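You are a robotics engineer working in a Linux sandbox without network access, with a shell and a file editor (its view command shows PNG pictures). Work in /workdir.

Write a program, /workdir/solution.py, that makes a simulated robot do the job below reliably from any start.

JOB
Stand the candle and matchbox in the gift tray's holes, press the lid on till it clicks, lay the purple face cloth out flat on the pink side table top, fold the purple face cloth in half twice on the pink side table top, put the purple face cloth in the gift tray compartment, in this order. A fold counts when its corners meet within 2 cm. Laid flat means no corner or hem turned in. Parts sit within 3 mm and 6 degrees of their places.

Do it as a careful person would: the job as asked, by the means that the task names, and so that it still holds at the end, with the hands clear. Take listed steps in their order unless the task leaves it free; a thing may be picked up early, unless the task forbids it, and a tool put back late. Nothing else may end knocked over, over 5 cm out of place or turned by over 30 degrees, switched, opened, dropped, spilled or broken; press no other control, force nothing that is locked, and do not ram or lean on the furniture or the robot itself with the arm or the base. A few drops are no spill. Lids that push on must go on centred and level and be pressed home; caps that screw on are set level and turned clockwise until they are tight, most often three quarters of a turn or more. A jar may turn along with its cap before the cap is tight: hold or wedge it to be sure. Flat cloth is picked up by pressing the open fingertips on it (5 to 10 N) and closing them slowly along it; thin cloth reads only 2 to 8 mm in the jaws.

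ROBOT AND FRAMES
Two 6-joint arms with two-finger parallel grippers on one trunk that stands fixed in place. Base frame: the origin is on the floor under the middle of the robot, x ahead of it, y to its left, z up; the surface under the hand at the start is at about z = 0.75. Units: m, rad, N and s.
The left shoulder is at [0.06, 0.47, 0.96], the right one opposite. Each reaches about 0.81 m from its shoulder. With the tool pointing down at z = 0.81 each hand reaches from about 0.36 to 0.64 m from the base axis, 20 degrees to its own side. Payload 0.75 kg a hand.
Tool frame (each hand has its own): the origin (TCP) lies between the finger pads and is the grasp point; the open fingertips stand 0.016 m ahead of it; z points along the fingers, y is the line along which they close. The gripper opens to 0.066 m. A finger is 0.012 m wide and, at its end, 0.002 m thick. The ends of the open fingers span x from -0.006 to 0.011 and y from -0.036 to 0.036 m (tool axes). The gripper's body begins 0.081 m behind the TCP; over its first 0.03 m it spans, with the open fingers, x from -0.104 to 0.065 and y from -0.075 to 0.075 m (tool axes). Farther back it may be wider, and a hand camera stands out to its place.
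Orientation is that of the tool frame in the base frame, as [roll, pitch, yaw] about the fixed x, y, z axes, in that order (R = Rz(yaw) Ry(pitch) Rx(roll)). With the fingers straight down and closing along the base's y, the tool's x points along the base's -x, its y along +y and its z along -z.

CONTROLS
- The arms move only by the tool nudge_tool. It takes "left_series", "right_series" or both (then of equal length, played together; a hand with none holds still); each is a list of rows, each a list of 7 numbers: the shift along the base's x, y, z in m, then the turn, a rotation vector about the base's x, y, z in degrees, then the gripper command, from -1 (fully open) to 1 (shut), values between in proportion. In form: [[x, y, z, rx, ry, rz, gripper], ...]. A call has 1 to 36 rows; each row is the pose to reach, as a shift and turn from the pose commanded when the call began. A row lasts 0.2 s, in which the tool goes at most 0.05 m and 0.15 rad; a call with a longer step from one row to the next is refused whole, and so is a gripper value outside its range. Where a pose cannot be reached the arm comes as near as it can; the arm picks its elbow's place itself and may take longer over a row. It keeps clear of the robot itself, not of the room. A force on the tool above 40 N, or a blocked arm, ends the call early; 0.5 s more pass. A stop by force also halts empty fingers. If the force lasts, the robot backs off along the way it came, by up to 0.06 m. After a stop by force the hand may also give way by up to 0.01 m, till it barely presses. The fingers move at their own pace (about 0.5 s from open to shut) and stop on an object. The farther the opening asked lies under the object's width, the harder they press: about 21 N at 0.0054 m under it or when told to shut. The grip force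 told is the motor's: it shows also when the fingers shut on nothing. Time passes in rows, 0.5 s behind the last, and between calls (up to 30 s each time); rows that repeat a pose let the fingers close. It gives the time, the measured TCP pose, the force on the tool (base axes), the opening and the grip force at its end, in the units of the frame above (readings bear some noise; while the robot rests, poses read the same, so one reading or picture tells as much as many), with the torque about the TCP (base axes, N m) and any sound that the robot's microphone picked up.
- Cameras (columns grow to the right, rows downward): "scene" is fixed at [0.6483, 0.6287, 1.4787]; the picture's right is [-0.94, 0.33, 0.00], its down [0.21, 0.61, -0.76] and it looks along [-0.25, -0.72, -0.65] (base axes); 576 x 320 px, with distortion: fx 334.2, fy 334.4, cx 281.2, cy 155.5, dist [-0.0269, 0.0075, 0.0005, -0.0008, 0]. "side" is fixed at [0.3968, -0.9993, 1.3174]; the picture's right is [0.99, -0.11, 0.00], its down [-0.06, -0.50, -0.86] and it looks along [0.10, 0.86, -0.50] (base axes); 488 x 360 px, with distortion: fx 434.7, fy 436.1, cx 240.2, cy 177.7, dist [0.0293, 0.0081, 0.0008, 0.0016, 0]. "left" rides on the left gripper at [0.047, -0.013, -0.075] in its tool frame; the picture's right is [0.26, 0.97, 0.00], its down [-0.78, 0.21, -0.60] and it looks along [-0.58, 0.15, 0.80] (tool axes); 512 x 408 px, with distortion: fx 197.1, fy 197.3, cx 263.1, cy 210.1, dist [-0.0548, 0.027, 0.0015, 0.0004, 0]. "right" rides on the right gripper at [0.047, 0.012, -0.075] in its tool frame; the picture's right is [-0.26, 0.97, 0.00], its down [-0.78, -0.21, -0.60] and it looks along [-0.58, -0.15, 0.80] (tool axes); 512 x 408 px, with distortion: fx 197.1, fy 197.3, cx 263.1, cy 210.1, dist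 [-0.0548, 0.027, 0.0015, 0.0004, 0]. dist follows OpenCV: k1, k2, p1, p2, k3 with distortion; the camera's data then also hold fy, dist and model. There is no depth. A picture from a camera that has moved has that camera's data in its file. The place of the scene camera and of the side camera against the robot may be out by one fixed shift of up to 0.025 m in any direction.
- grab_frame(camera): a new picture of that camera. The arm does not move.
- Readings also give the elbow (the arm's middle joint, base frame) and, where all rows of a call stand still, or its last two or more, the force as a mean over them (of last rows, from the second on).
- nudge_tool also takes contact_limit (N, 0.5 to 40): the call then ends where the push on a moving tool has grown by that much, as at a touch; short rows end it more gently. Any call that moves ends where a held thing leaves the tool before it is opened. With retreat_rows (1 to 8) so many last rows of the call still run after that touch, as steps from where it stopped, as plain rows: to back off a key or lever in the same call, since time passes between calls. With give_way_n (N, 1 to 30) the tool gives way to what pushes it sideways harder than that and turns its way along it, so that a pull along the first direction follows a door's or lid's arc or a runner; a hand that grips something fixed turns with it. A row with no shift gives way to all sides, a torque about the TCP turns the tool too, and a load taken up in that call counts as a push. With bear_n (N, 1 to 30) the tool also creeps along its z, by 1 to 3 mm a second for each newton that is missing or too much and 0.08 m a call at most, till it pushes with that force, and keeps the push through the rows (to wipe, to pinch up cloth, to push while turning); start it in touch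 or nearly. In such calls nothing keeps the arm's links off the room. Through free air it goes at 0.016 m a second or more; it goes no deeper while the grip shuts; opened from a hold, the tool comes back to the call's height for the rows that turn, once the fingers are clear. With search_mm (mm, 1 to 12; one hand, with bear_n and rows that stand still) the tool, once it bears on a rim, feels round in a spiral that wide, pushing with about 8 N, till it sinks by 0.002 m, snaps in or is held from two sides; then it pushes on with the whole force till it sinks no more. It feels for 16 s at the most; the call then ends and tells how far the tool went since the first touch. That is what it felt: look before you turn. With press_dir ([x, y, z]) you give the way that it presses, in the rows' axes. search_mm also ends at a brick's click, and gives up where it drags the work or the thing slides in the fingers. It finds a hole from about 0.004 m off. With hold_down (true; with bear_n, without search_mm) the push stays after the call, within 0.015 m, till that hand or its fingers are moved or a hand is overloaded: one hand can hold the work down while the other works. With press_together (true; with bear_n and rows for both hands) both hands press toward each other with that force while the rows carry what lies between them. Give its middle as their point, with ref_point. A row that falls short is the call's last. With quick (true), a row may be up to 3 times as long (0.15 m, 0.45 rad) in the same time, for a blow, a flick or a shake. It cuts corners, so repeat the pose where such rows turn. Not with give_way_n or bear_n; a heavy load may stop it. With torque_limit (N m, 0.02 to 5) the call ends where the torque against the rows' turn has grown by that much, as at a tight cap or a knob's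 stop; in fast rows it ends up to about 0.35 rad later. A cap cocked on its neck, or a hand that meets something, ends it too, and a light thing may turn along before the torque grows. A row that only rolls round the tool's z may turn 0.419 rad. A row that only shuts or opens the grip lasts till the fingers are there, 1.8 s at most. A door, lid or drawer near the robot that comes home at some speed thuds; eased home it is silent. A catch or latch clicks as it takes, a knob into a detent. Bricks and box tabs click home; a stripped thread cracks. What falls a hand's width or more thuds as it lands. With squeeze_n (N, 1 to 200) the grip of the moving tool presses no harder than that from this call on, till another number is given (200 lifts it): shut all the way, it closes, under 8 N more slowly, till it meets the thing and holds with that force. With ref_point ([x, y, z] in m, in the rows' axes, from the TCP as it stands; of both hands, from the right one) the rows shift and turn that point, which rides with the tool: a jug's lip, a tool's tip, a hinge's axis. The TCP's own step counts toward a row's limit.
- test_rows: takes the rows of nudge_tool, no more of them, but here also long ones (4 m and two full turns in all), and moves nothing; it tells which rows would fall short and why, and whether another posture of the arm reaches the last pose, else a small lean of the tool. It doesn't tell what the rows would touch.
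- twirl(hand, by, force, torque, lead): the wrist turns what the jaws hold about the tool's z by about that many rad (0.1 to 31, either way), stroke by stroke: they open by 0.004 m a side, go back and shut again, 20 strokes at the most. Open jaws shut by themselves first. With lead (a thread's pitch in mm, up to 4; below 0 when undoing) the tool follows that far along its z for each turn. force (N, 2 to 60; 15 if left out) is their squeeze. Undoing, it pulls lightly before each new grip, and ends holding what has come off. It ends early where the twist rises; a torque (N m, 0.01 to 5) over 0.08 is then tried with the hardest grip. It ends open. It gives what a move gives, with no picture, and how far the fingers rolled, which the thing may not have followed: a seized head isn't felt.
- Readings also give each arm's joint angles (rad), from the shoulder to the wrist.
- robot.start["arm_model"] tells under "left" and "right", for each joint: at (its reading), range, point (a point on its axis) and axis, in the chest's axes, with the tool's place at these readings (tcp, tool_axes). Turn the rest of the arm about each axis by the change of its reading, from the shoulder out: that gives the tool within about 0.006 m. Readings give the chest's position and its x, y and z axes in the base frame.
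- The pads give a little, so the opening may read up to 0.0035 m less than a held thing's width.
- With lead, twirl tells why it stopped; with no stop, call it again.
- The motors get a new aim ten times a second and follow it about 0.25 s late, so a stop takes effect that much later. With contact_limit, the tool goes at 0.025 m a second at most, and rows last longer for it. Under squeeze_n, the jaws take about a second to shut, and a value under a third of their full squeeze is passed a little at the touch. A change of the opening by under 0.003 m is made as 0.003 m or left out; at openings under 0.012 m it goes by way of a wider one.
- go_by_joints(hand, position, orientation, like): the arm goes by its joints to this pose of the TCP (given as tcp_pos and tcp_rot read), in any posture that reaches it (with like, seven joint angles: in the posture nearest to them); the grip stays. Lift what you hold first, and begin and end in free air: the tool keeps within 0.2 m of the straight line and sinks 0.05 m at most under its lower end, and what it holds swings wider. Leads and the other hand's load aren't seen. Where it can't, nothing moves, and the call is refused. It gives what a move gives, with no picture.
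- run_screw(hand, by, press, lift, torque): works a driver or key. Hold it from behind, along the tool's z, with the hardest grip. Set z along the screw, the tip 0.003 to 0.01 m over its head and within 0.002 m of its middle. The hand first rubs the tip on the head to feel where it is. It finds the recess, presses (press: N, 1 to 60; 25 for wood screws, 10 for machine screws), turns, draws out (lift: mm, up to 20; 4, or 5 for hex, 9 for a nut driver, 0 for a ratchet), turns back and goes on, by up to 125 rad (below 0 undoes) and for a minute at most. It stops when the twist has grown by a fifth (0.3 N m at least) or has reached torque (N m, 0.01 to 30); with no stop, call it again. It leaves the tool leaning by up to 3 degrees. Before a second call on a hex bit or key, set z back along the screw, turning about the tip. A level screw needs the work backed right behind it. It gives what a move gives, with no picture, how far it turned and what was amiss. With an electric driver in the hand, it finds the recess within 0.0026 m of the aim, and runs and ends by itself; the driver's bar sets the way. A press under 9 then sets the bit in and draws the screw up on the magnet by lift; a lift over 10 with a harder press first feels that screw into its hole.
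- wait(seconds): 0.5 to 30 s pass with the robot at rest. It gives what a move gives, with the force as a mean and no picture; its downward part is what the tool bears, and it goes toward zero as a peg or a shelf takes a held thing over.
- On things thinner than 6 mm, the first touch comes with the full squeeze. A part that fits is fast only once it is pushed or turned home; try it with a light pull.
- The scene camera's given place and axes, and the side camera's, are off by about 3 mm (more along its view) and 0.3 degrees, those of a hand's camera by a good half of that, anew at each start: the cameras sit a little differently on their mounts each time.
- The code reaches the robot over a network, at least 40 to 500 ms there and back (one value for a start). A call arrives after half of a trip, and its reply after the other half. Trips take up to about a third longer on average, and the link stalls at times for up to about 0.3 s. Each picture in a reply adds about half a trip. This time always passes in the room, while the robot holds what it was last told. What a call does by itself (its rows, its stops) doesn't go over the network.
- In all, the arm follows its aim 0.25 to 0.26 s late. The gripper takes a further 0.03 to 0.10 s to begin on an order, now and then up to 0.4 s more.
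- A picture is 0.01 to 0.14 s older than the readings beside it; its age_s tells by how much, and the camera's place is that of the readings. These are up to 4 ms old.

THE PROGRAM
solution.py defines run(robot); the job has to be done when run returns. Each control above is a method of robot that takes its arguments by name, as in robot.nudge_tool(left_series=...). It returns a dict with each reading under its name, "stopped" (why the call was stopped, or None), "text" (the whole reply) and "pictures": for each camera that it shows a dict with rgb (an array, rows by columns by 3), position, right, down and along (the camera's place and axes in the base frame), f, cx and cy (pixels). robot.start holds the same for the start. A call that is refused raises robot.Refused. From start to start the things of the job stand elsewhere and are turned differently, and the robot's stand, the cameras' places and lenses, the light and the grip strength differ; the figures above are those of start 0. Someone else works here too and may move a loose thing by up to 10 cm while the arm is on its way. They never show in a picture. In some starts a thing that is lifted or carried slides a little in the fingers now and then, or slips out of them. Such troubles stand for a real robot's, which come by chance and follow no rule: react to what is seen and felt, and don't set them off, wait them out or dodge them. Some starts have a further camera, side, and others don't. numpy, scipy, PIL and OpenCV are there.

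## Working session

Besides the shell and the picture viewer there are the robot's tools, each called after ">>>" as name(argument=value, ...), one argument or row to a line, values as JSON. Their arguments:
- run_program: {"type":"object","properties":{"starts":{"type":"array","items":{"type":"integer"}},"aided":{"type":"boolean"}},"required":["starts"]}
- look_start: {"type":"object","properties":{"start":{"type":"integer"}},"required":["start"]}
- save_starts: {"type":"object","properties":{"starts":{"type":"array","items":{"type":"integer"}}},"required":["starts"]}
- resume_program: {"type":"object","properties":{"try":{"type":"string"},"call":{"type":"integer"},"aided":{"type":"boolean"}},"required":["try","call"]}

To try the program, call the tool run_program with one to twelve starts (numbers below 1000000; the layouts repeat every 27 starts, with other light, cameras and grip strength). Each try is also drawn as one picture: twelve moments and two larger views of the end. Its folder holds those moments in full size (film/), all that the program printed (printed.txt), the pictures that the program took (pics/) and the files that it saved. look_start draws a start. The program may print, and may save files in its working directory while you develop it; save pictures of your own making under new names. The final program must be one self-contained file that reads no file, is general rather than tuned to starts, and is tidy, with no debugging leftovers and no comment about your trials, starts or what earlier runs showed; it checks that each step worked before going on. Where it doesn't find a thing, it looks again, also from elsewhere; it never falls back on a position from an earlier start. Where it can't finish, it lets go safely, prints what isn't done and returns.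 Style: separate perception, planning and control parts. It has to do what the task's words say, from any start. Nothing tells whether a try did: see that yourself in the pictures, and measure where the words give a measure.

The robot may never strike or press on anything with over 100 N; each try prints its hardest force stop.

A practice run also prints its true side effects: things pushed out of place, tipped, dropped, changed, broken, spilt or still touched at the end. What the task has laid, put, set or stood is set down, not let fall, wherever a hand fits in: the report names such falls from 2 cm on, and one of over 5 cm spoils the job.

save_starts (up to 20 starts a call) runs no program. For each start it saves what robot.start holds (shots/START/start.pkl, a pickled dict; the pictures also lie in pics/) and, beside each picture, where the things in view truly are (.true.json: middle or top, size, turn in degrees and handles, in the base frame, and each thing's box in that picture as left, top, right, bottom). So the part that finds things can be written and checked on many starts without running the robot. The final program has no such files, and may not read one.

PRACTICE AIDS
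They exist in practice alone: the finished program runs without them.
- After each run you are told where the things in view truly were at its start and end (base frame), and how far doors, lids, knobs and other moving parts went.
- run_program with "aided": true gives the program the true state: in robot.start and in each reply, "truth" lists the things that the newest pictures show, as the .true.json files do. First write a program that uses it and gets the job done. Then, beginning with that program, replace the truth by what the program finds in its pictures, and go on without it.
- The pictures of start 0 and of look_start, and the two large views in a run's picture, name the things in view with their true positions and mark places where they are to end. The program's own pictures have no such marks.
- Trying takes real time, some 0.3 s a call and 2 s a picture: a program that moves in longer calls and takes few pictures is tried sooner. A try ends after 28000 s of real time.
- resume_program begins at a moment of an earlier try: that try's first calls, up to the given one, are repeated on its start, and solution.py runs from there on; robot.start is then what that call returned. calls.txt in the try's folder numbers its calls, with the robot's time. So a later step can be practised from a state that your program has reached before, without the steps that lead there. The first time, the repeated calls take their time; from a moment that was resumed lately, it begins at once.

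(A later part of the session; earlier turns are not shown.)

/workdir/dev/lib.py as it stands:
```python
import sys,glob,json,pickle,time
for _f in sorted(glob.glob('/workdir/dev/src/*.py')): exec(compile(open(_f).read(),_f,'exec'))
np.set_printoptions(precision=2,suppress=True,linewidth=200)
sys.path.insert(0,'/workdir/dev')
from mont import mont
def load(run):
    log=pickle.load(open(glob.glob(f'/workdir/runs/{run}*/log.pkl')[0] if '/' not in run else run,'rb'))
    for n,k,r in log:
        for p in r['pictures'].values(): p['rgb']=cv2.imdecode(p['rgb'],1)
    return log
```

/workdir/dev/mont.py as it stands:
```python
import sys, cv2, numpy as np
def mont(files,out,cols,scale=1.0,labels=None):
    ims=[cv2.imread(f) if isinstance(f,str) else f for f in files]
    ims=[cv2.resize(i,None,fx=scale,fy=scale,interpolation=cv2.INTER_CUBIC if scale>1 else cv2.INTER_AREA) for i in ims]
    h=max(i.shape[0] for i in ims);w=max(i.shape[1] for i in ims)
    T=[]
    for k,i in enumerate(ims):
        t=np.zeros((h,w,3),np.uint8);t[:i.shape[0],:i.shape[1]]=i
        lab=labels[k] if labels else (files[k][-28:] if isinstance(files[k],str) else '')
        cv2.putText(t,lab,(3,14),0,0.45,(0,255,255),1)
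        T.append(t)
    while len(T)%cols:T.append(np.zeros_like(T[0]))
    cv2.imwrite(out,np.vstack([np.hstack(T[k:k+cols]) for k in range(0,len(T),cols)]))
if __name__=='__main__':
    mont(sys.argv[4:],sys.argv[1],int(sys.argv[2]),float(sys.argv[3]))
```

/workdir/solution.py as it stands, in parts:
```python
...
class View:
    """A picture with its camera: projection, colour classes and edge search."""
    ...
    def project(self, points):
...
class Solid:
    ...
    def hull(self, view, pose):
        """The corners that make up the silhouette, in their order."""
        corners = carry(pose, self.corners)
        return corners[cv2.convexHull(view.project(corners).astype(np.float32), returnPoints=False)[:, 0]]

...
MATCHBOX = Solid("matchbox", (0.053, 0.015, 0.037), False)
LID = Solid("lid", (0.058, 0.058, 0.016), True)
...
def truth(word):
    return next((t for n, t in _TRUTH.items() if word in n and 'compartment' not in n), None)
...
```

>>> run_program(
  starts=[3,4,5],
)

```text
start 3: the program ran to its end; ended at 104 s after 93 calls; force stops 0; side effects: none; picture: runs/006_start3/film.png
truly, at the start (base frame, m): lavender tin candle middle [0.609, -0.122, 0.776], turned 155.0 degrees; teal matchbox middle [0.446, -0.404, 0.768], turned 56.0 degrees; gold tin lid middle [0.616, -0.286, 0.758], turned 146.0 degrees; purple face cloth middle [0.622, -0.488, 0.771], its own corners [[0.595, -0.413, 0.756], [0.572, -0.511, 0.753], [0.69, -0.614, 0.753], [0.663, -0.389, 0.754]], 33% lying open; pink side table top top [0.533, -0.058, 0.75], turned -90.0 degrees; gift tray compartment top [0.412, -0.141, 0.755], turned -90.0 degrees; wooden gift tray middle [0.412, -0.18, 0.762], turned -90.0 degrees; toy frog middle [0.702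, 0.053, 0.814], turned -104.0 degrees; toy mouse middle [0.708, 0.104, 0.803], turned -104.0 degrees; toy crab middle [0.698, 0.176, 0.797], turned -98.0 degrees; toy duck middle [0.71, 0.138, 0.792], turned -98.0 degrees; toy owl middle [0.762, 0.051, 0.846], turned -104.0 degrees; toy lamb middle [0.698, 0.212, 0.796], turned -98.0 degrees; toy pig middle [0.761, 0.099, 0.847], turned -104.0 degrees; clear display stand middle [0.734, 0.126, 0.783], turned -90.0 degrees; pink bauble middle [0.655, 0.28, 0.785], turned -90.0 degrees
truly, at the end (base frame, m): lavender tin candle middle [0.609, -0.122, 0.776], turned 155.0 degrees; teal matchbox middle [0.446, -0.404, 0.768], turned 56.0 degrees; gold tin lid middle [0.616, -0.286, 0.758], turned 146.0 degrees; purple face cloth middle [0.622, -0.488, 0.771], its own corners [[0.595, -0.413, 0.756], [0.572, -0.511, 0.753], [0.69, -0.614, 0.753], [0.663, -0.389, 0.754]], 33% lying open; pink side table top top [0.533, -0.058, 0.75], turned -90.0 degrees; gift tray compartment top [0.412, -0.141, 0.755], turned -90.0 degrees; wooden gift tray middle [0.412, -0.18, 0.762], turned -90.0 degrees; small film bag middle [0.493, 0.506, 0.752]; snow globe middle [0.669, 0.475, 0.894], turned -90.0 degrees; pink glass bead middle [0.444, 0.567, 0.757], turned -50.0 degrees; clear craft case lid middle [0.681, 0.341, 0.82], turned to -0.0 degrees (shut 0.0, open 170.0); pink bauble middle [0.655, 0.28, 0.785], turned -90.0 degrees; boxed eraser middle [0.656, 0.356, 0.782], turned -94.0 degrees; green glass bead middle [0.463, 0.587, 0.756], turned -10.0 degrees; clear craft case middle [0.694, 0.341, 0.82], turned -90.0 degrees; steel tweezers middle [0.318, 0.592, 0.754], turned 1.0 degrees
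truly, parts that move: clear craft case lid turns from 0 (shut) to 170 (open) degrees: -0 at the start, -0 to -0 on the way, -0 at the end
calls 93 real 51

start 4: the program ran to its end; ended at 84 s after 93 calls; force stops 0; side effects: none; picture: runs/006_start4/film.png
truly, at the start (base frame, m): lavender tin candle middle [0.646, -0.11, 0.776], turned 77.0 degrees; teal matchbox middle [0.366, -0.434, 0.768], turned -150.0 degrees; gold tin lid middle [0.599, -0.24, 0.758], turned -166.0 degrees; purple face cloth middle [0.55, -0.515, 0.772], its own corners [[0.561, -0.436, 0.757], [0.497, -0.514, 0.753], [0.554, -0.656, 0.753], [0.638, -0.444, 0.755]], 33% lying open; pink side table top top [0.533, -0.058, 0.75], turned -90.0 degrees; gift tray compartment top [0.412, -0.141, 0.755], turned -90.0 degrees; wooden gift tray middle [0.412, -0.18, 0.762], turned -90.0 degrees; toy frog middle [0.702, 0.053, 0.814], turned -104.0 degrees; toy mouse middle [0.708, 0.104, 0.803], turned -104.0 degrees; toy duck middle [0.71, 0.138, 0.792], turned -98.0 degrees; toy crab middle [0.698, 0.176, 0.797], turned -98.0 degrees; toy owl middle [0.762, 0.051, 0.846], turned -104.0 degrees; toy pig middle [0.761, 0.099, 0.847], turned -104.0 degrees; toy lamb middle [0.698, 0.212, 0.796], turned -98.0 degrees; clear display stand middle [0.734, 0.126, 0.783], turned -90.0 degrees; pink bauble middle [0.655, 0.28, 0.785], turned -90.0 degrees
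truly, at the end (base frame, m): lavender tin candle middle [0.646, -0.11, 0.776], turned 77.0 degrees; teal matchbox middle [0.366, -0.434, 0.768], turned -150.0 degrees; gold tin lid middle [0.599, -0.24, 0.758], turned -166.0 degrees; purple face cloth middle [0.55, -0.515, 0.772], its own corners [[0.561, -0.436, 0.757], [0.497, -0.514, 0.753], [0.554, -0.656, 0.753], [0.638, -0.444, 0.755]], 33% lying open; pink side table top top [0.533, -0.058, 0.75], turned -90.0 degrees; gift tray compartment top [0.412, -0.141, 0.755], turned -90.0 degrees; wooden gift tray middle [0.412, -0.18, 0.762], turned -90.0 degrees; small film bag middle [0.493, 0.506, 0.752]; snow globe middle [0.669, 0.475, 0.894], turned -90.0 degrees; clear craft case lid middle [0.681, 0.341, 0.82], turned to -0.0 degrees (shut 0.0, open 170.0); pink glass bead middle [0.444, 0.567, 0.757], turned -50.0 degrees; pink bauble middle [0.655, 0.28, 0.785], turned -90.0 degrees; boxed eraser middle [0.656, 0.356, 0.782], turned -94.0 degrees; purple glass bead middle [0.478, 0.574, 0.756], turned 50.0 degrees; clear craft case middle [0.694, 0.341, 0.82], turned -90.0 degrees; green glass bead middle [0.463, 0.587, 0.756], turned -10.0 degrees
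truly, parts that move: clear craft case lid turns from 0 (shut) to 170 (open) degrees: -0 at the start, -0 to -0 on the way, -0 at the end; bright pink case lid turns from 0 (shut) to 170 (open) degrees: 0 at the start, 0 to 0 on the way, 0 at the end
calls 93 real 43

start 5: the program ran to its end; ended at 109 s after 93 calls; force stops 0; side effects: none; picture: runs/006_start5/film.png
truly, at the start (base frame, m): lavender tin candle middle [0.611, -0.149, 0.776], turned -18.0 degrees; teal matchbox middle [0.462, -0.452, 0.768], turned -38.0 degrees; gold tin lid middle [0.596, -0.263, 0.758], turned -99.0 degrees; purple face cloth middle [0.589, -0.503, 0.773], its own corners [[0.588, -0.426, 0.753], [0.544, -0.511, 0.753], [0.623, -0.64, 0.753], [0.658, -0.42, 0.754]], 32% lying open; pink side table top top [0.533, -0.058, 0.75], turned -90.0 degrees; gift tray compartment top [0.412, -0.141, 0.755], turned -90.0 degrees; wooden gift tray middle [0.412, -0.18, 0.762], turned -90.0 degrees
truly, at the end (base frame, m): lavender tin candle middle [0.611, -0.149, 0.776], turned -18.0 degrees; teal matchbox middle [0.462, -0.452, 0.768], turned -38.0 degrees; gold tin lid middle [0.596, -0.263, 0.758], turned -99.0 degrees; purple face cloth middle [0.589, -0.503, 0.773], its own corners [[0.588, -0.426, 0.753], [0.544, -0.511, 0.753], [0.623, -0.64, 0.753], [0.658, -0.42, 0.754]], 32% lying open; pink side table top top [0.533, -0.058, 0.75], turned -90.0 degrees; gift tray compartment top [0.412, -0.141, 0.755], turned -90.0 degrees; wooden gift tray middle [0.412, -0.18, 0.762], turned -90.0 degrees; small film bag middle [0.494, 0.506, 0.752]; pink table drawer middle [0.427, 0.387, 0.675], slid to 0.0 (shut 0.0, open 0.21); snow globe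 middle [0.67, 0.475, 0.894], turned -90.0 degrees; clear craft case lid middle [0.681, 0.341, 0.82], turned to -0.0 degrees (shut 0.0, open 170.0); pink bauble middle [0.655, 0.28, 0.785], turned -90.0 degrees; boxed eraser middle [0.656, 0.356, 0.782], turned -94.0 degrees; steel tweezers middle [0.318, 0.592, 0.754], turned 1.0 degrees; clear craft case middle [0.694, 0.341, 0.82], turned -90.0 degrees; upper organiser drawer middle [0.666, 0.477, 0.816], slid to 0.0 (shut 0.0, open 0.062)
truly, parts that move: pink table drawer slides from 0 (shut) to 210 (open) mm: 0 at the start, 0 to 0 on the way, 0 at the end; clear craft case lid turns from 0 (shut) to 170 (open) degrees: -0 at the start, -0 to -0 on the way, -0 at the end; upper organiser drawer slides from 0 (shut) to 62 (open) mm: 0 at the start, 0 to 0 on the way, 0 at the end; bright pink case lid turns from 0 (shut) to 170 (open) degrees: 0 at the start, 0 to 0 on the way, 0 at the end; tweezers leaf turns from 6 (shut) to 0 (open) degrees: -0 at the start, -0 to -0 on the way, -0 at the end
calls 93 real 54
```

```bash
cd /workdir; cat > dev/t16.py <<'EOF'
exec(open('dev/lib.py').read())
im=np.full((900,1800,3),255,np.uint8)
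for a,st in enumerate((3,4,5)):
    out=pickle.load(open(f'runs/006_start{st}/id.pkl','rb'))
    for lean,col in ((0,(255,0,0)),(0.45,(0,0,255))):
        o=[x for x in out if x[0]==lean]
        C=np.array([x[3] for x in o]); Q=np.array([x[4] for x in o])
        for j in range(6):
            P=np.c_[300*j+150+C[:29,j]*4-20,300*a+150-Q[:29,j]*4+20].astype(np.int32)
            cv2.polylines(im,[P],False,col,1)
            for p in P: cv2.circle(im,tuple(map(int,p)),2,col,-1)
        if st==3 or lean==0:
            print(st,lean)
            for x in o[28:]: print(x[1],x[2],np.round(x[3]-x[4]).astype(int),end=' ; ')
            print()
cv2.imwrite('dev/m.png',im)
EOF
python3 dev/t16.py
```

```text
3 0
3 1 [ 3 -3 -3 -4  7  2] ; -50 1 [ -6 -34 -25 -10  -5 -15] ; 50 1 [-6 -8 -7 -2  5  2] ; -50 4 [ -6 -32 -25 -12  -7 -13] ; 50 4 [ 1 -6 -9  0  0  1] ; -30 1 [ -7 -33 -30  -9  -9 -12] ; 30 1 [ -3  -6 -10  -2  -4   6] ; -30 4 [ -7 -31 -25  -7  -7  -8] ; 30 4 [ 3 -1 -2 -4  5  2] ; 0 5 [ 3 -5 -5 -5  3  1] ; 10 1 [ 0 -3 -2  1  3  4] ; 10 1 [ 3 -2 -1 -8  1 -2] ; 5 1 [ 1 -1 -1 -5  4 -1] ; 2 1 [ 3 -2 -4 -3  1  1] ; 2 1 [ 2  0 -4 -1  3  3] ; 1 1 [ 3 -1 -3 -2  2  4] ; 1 1 [ 2 -3 -5 -1  3  5] ; 
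3 0.45
3 1 [ 9 23 20 -2  4  6] ; -50 1 [ 6 -3 -1 -8  1  0] ; 50 1 [ 7 28 28  7 15 16] ; -50 4 [  2   2   5 -12   3  -4] ; 50 4 [ 9 28 25 -3  6  8] ; -30 1 [ 3  5  2 -5 -5 -1] ; 30 1 [ 12  30  25 -12   8  -3] ; -30 4 [  3   3   4 -14   2  -7] ; 30 4 [ 9 28 27 -3 13  9] ; 0 5 [ 9 28 25 -3 11  9] ; 10 1 [10 28 26 -4 11  9] ; 10 1 [11 25 24 -8 10  7] ; 5 1 [ 13  25  24 -12  12  -1] ; 2 1 [ 11  25  26 -10  14   1] ; 2 1 [ 8 26 24  1 10  7] ; 1 1 [ 9 27 23  4 10 10] ; 1 1 [ 7 24 24  7 11 14] ; 
4 0
3 1 [ 9  0  6  6 12  0] ; -50 1 [  4 -29 -15  -6   9 -17] ; 50 1 [ 5  2  9  2 17  2] ; -50 4 [ -3 -27 -13  -1   9 -11] ; 50 4 [ 7 -2  7  4 17  2] ; -30 1 [  1 -28 -16  -2   1 -16] ; 30 1 [ 7  0  7  4 16  4] ; -30 4 [ -4 -25  -9  -2  12 -12] ; 30 4 [ 9  0  7  4 12  4] ; 0 5 [ 9  0  6  4 12  4] ; 10 1 [10  1  7  3 15  0] ; 10 1 [ 8 -1  7  3 15 -1] ; 5 1 [ 9 -3  3 -1 11 -4] ; 2 1 [11 -3  3 -2 11 -4] ; 2 1 [10 -4  3  0 13 -2] ; 1 1 [11 -3  3  1  9 -1] ; 1 1 [10 -2  2  2 10  0] ; 
5 0
3 1 [  9  -5  -3   0   3 -10] ; -50 1 [  4 -34 -22  -7  -1 -19] ; 50 1 [ 9 -6 -2  0  3 -9] ; -50 4 [  2 -28 -18  -7  -3 -24] ; 50 4 [11 -1  4  0 10 -9] ; -30 1 [  3 -31 -21  -9  -2 -25] ; 30 1 [ 2 -5 -2  2  7 -2] ; -30 4 [ -2 -31 -19  -6  -2 -16] ; 30 4 [  9  -5  -3   0   2 -10] ; 0 5 [  9  -6  -3   0   2 -10] ; 10 1 [10 -3 -2  1  5 -6] ; 10 1 [10 -2  3  1  8 -6] ; 5 1 [ 8 -2  1  2  7 -8] ; 2 1 [10 -4 -1 -1  6 -8] ; 2 1 [12 -4  1 -1  6 -9] ; 1 1 [11 -4 -3 -2  5 -8] ; 1 1 [12 -7 -4 -2  3 -9] ; 
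```

View /workdir/dev/m.png

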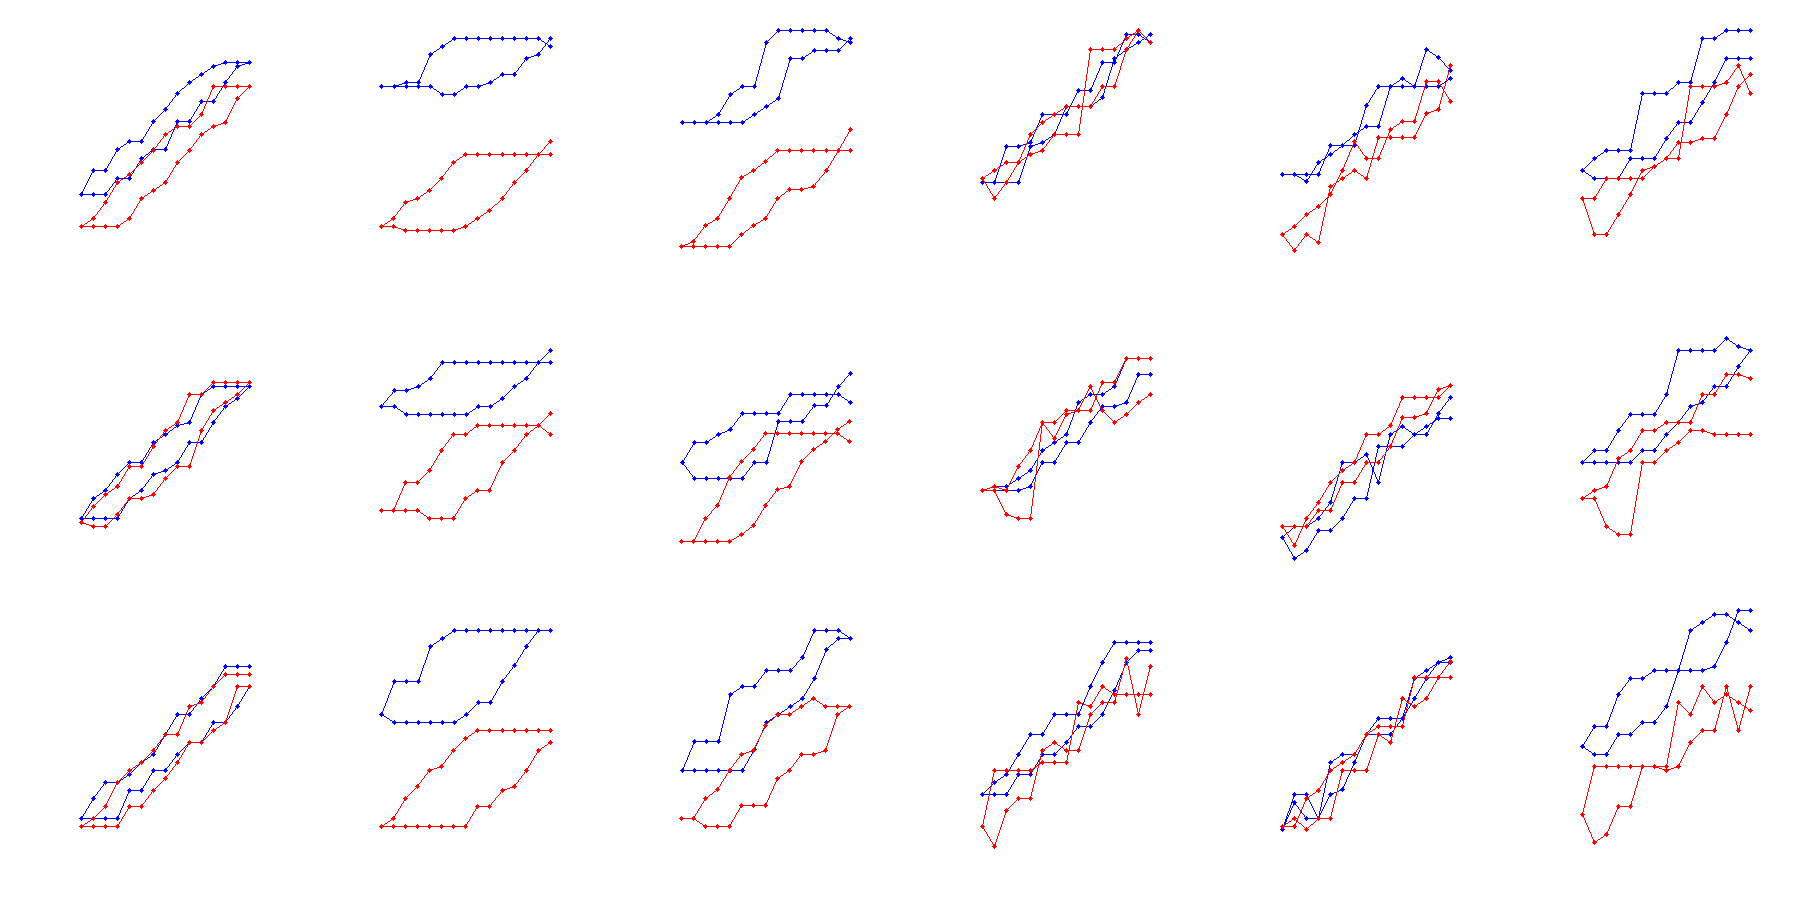

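```bash
cd /workdir; cat >> dev/lib.py <<'EOF'
class Replay:
    """Feeds a run's logged replies to a program."""
    class Refused(Exception): pass
    class End(Exception): pass
    def __init__(s,log,hook=None):
        s.log=log; s.n=0; s.start=log[0][2]; s.truth={}; s._t(s.start)
    def _t(s,r):
        for t in r.get('truth',[]) or []: s.truth[t['name']]=t
    def __getattr__(s,name):
        def call(**kw):
            s.n+=1
            if s.n>=len(s.log) or s.log[s.n][0]!=name: raise Replay.End(f'{s.n} {name}')
            s._t(s.log[s.n][2]); return s.log[s.n][2]
        return call
def bgr(v,scale=1):
    return cv2.resize(np.ascontiguousarray(v.rgb[...,::-1]),None,fx=scale,fy=scale,interpolation=cv2.INTER_CUBIC)
def draw(im,uv,col,scale=1,closed=True,dots=False):
    P=np.round(((np.asarray(uv)+0.5)*scale-0.5)*16).astype(np.int32)
    if dots:
        for p in P: cv2.circle(im,tuple(map(int,p)),16,col,-1,cv2.LINE_AA,4)
    else: cv2.polylines(im,[P],closed,col,1,cv2.LINE_AA,4)
def crop(im,c,r):
    c=np.round(c).astype(int); p=cv2.copyMakeBorder(im,r,r,r,r,cv2.BORDER_CONSTANT)
    c=np.clip(c,0,[im.shape[1]-1,im.shape[0]-1])
    return p[c[1]:c[1]+2*r,c[0]:c[0]+2*r].copy()
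EOF
cat > dev/t17.py <<'EOF'
exec(open('dev/lib.py').read())
T=[];Lb=[]
for run_ in ('005_start1','005_start8','005_start22'):
    log=load(run_); R=Replay(log)
    G={'__name__':'x'}; exec(open(f'runs/{run_}/solution.py').read(),G)
    G['_TRUTH']=R.truth; G['note']=lambda *a:None
    f0=G['fit_outline']
    def fit(v,solid,pose,*a):
        p,sh=f0(v,solid,pose,*a)
        if solid.name=='candle':
            im=bgr(v,2); draw(im,v.project(solid.hull(v,p)),(0,255,0),2,dots=True)
            T.append(crop(im,2*v.project(p[:3,3]),160)); Lb.append(f'{run_} #{R.n} {sh:.2f}')
        return p,sh
    G['fit_outline']=fit
    try: G['_main'](R)
    except Replay.End as e: print('end',e)
mont(T,'dev/m.png',6,1,Lb)
EOF
python3 dev/t17.py
```

```text
(no output)
```

View /workdir/dev/m.png

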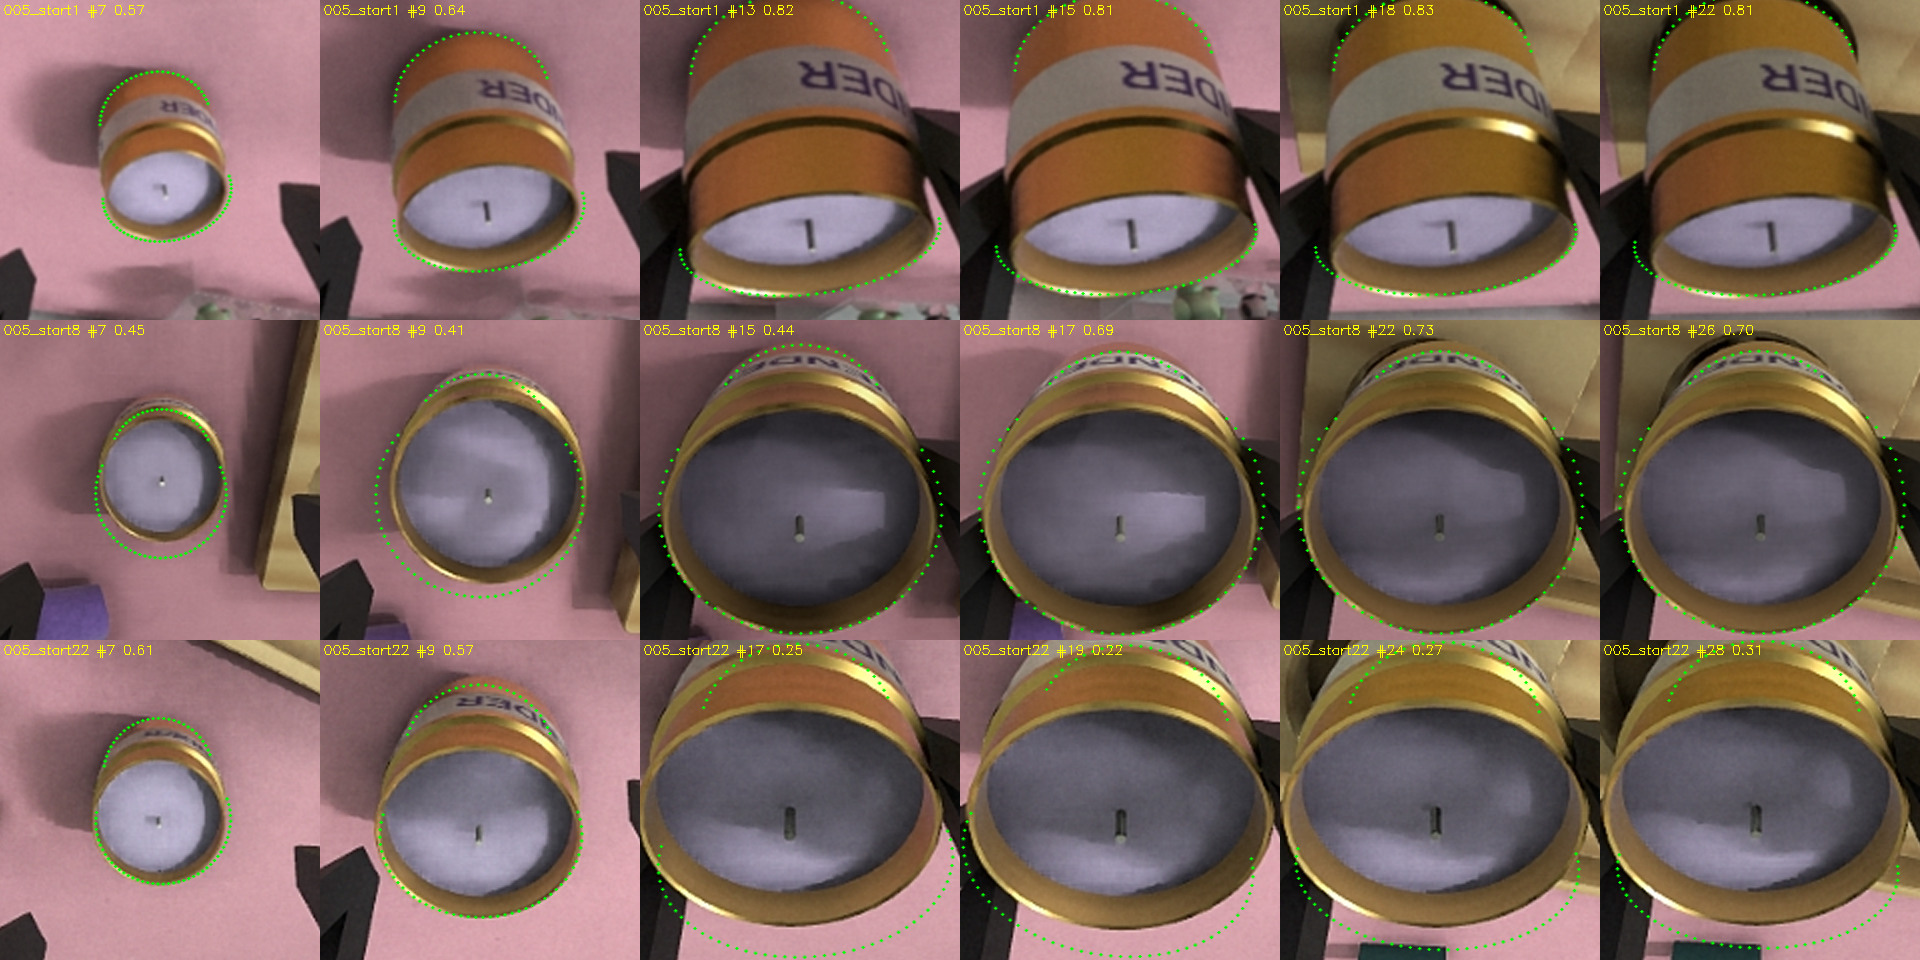

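```bash
cd /workdir; cat > dev/t18.py <<'EOF'
exec(open('dev/lib.py').read())
D=[]
for run_ in ('005_start1','005_start8','005_start22'):
    log=load(run_); R=Replay(log)
    G={'__name__':'x'}; exec(open(f'runs/{run_}/solution.py').read(),G)
    G['_TRUTH']=R.truth; G['note']=lambda *a:None
    f0=G['fit_outline']
    def fit(v,solid,pose,*a):
        p,sh=f0(v,solid,pose,*a)
        D.append((run_,R.n,solid.name,list(log[R.n][2]['pictures'].values())[0],v.pose.copy(),v.hidden,pose,p))
        return p,sh
    G['fit_outline']=fit
    try: G['_main'](R)
    except Replay.End as e: print('end',e)
pickle.dump(D,open('dev/parts.pkl','wb'))
T=[];Lb=[]
for run_,n,name,pic,cam,hid,pose,p in D:
    if name!='candle':
        v=View(pic); v.pose=cam; solid=LID if name=='lid' else MATCHBOX
        im=bgr(v,1.6); draw(im,v.project(solid.hull(v,p)),(0,255,0),1.6,dots=name=='lid')
        T.append(crop(im,1.6*v.project(p[:3,3]),150)); Lb.append(f'{run_} #{n}')
mont(T,'dev/m.png',6,1,Lb)
EOF
python3 dev/t18.py
```

```text
(no output)
```

View /workdir/dev/m.png

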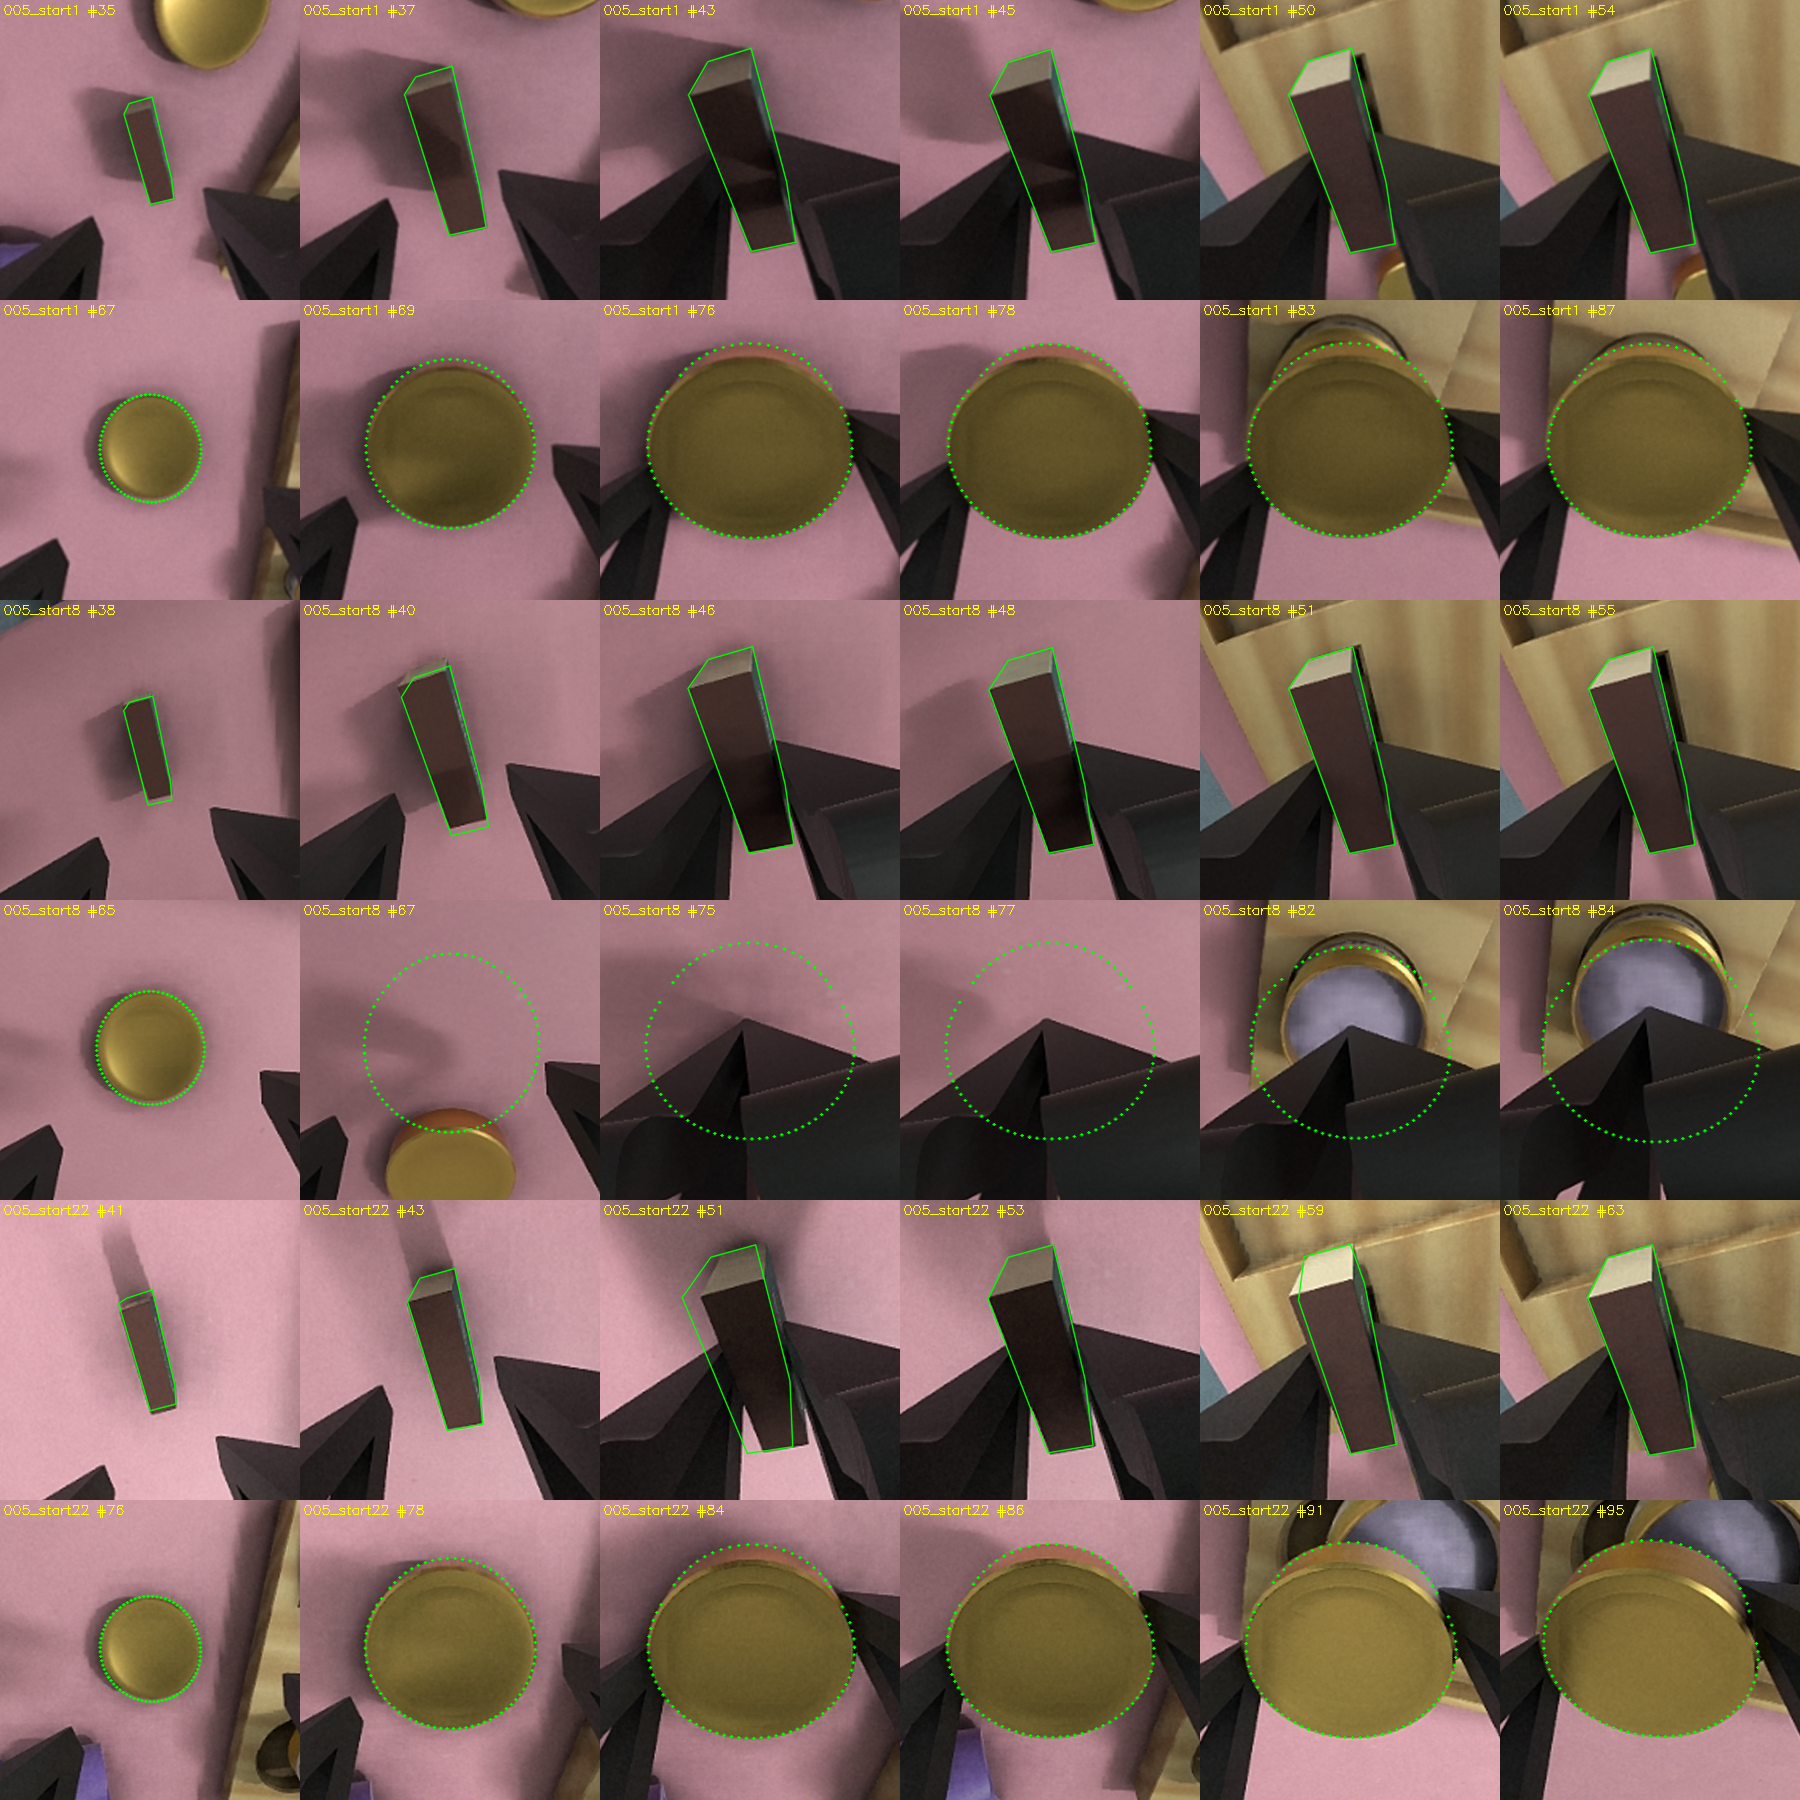

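```bash
cd /workdir; cat > dev/t19.py <<'EOF'
exec(open('dev/lib.py').read())
T=[];Lb=[]
for run_,ns in (('005_start1',(3,5,7,33,37,65)),('005_start8',(3,5,7,40,65,84)),('005_start22',(3,5,9,41,63,76))):
    log=load(run_)
    for n in ns:
        if log[n][0]!='grab_frame': n=[k for k in range(n,len(log)) if log[k][0]=='grab_frame'][0]
        v=View(list(log[n][2]['pictures'].values())[0]); a,b,l=v.colour
        im=np.full(v.rgb.shape,90,np.uint8)
        pink=(np.hypot(a-0.3,b-0.05)<0.11)&(l>-0.9)
        im[pink]=(200,170,255); im[(b<-0.2)&(a>0)]=(80,170,200); im[(b<-0.52)&(a>0)]=(0,255,255); im[v.purple]=(200,0,150)
        im[(np.hypot(a-0.07,b-0.13)<0.085)&(l>-1.2)]=(255,220,220); im[(a<-0.1)]=(160,160,0)
        im[(a>0.17)&(b>-0.22)&(b<0.02)&(l<-0.6)&~pink]=(0,0,200)
        if n in (3,5,7,9) and run_[-1]!='8': T.append(bgr(v))
        T.append(im)
mont(T[:24],'dev/m.png',6,0.62)
EOF
python3 dev/t19.py
```

```text
(no output)
```

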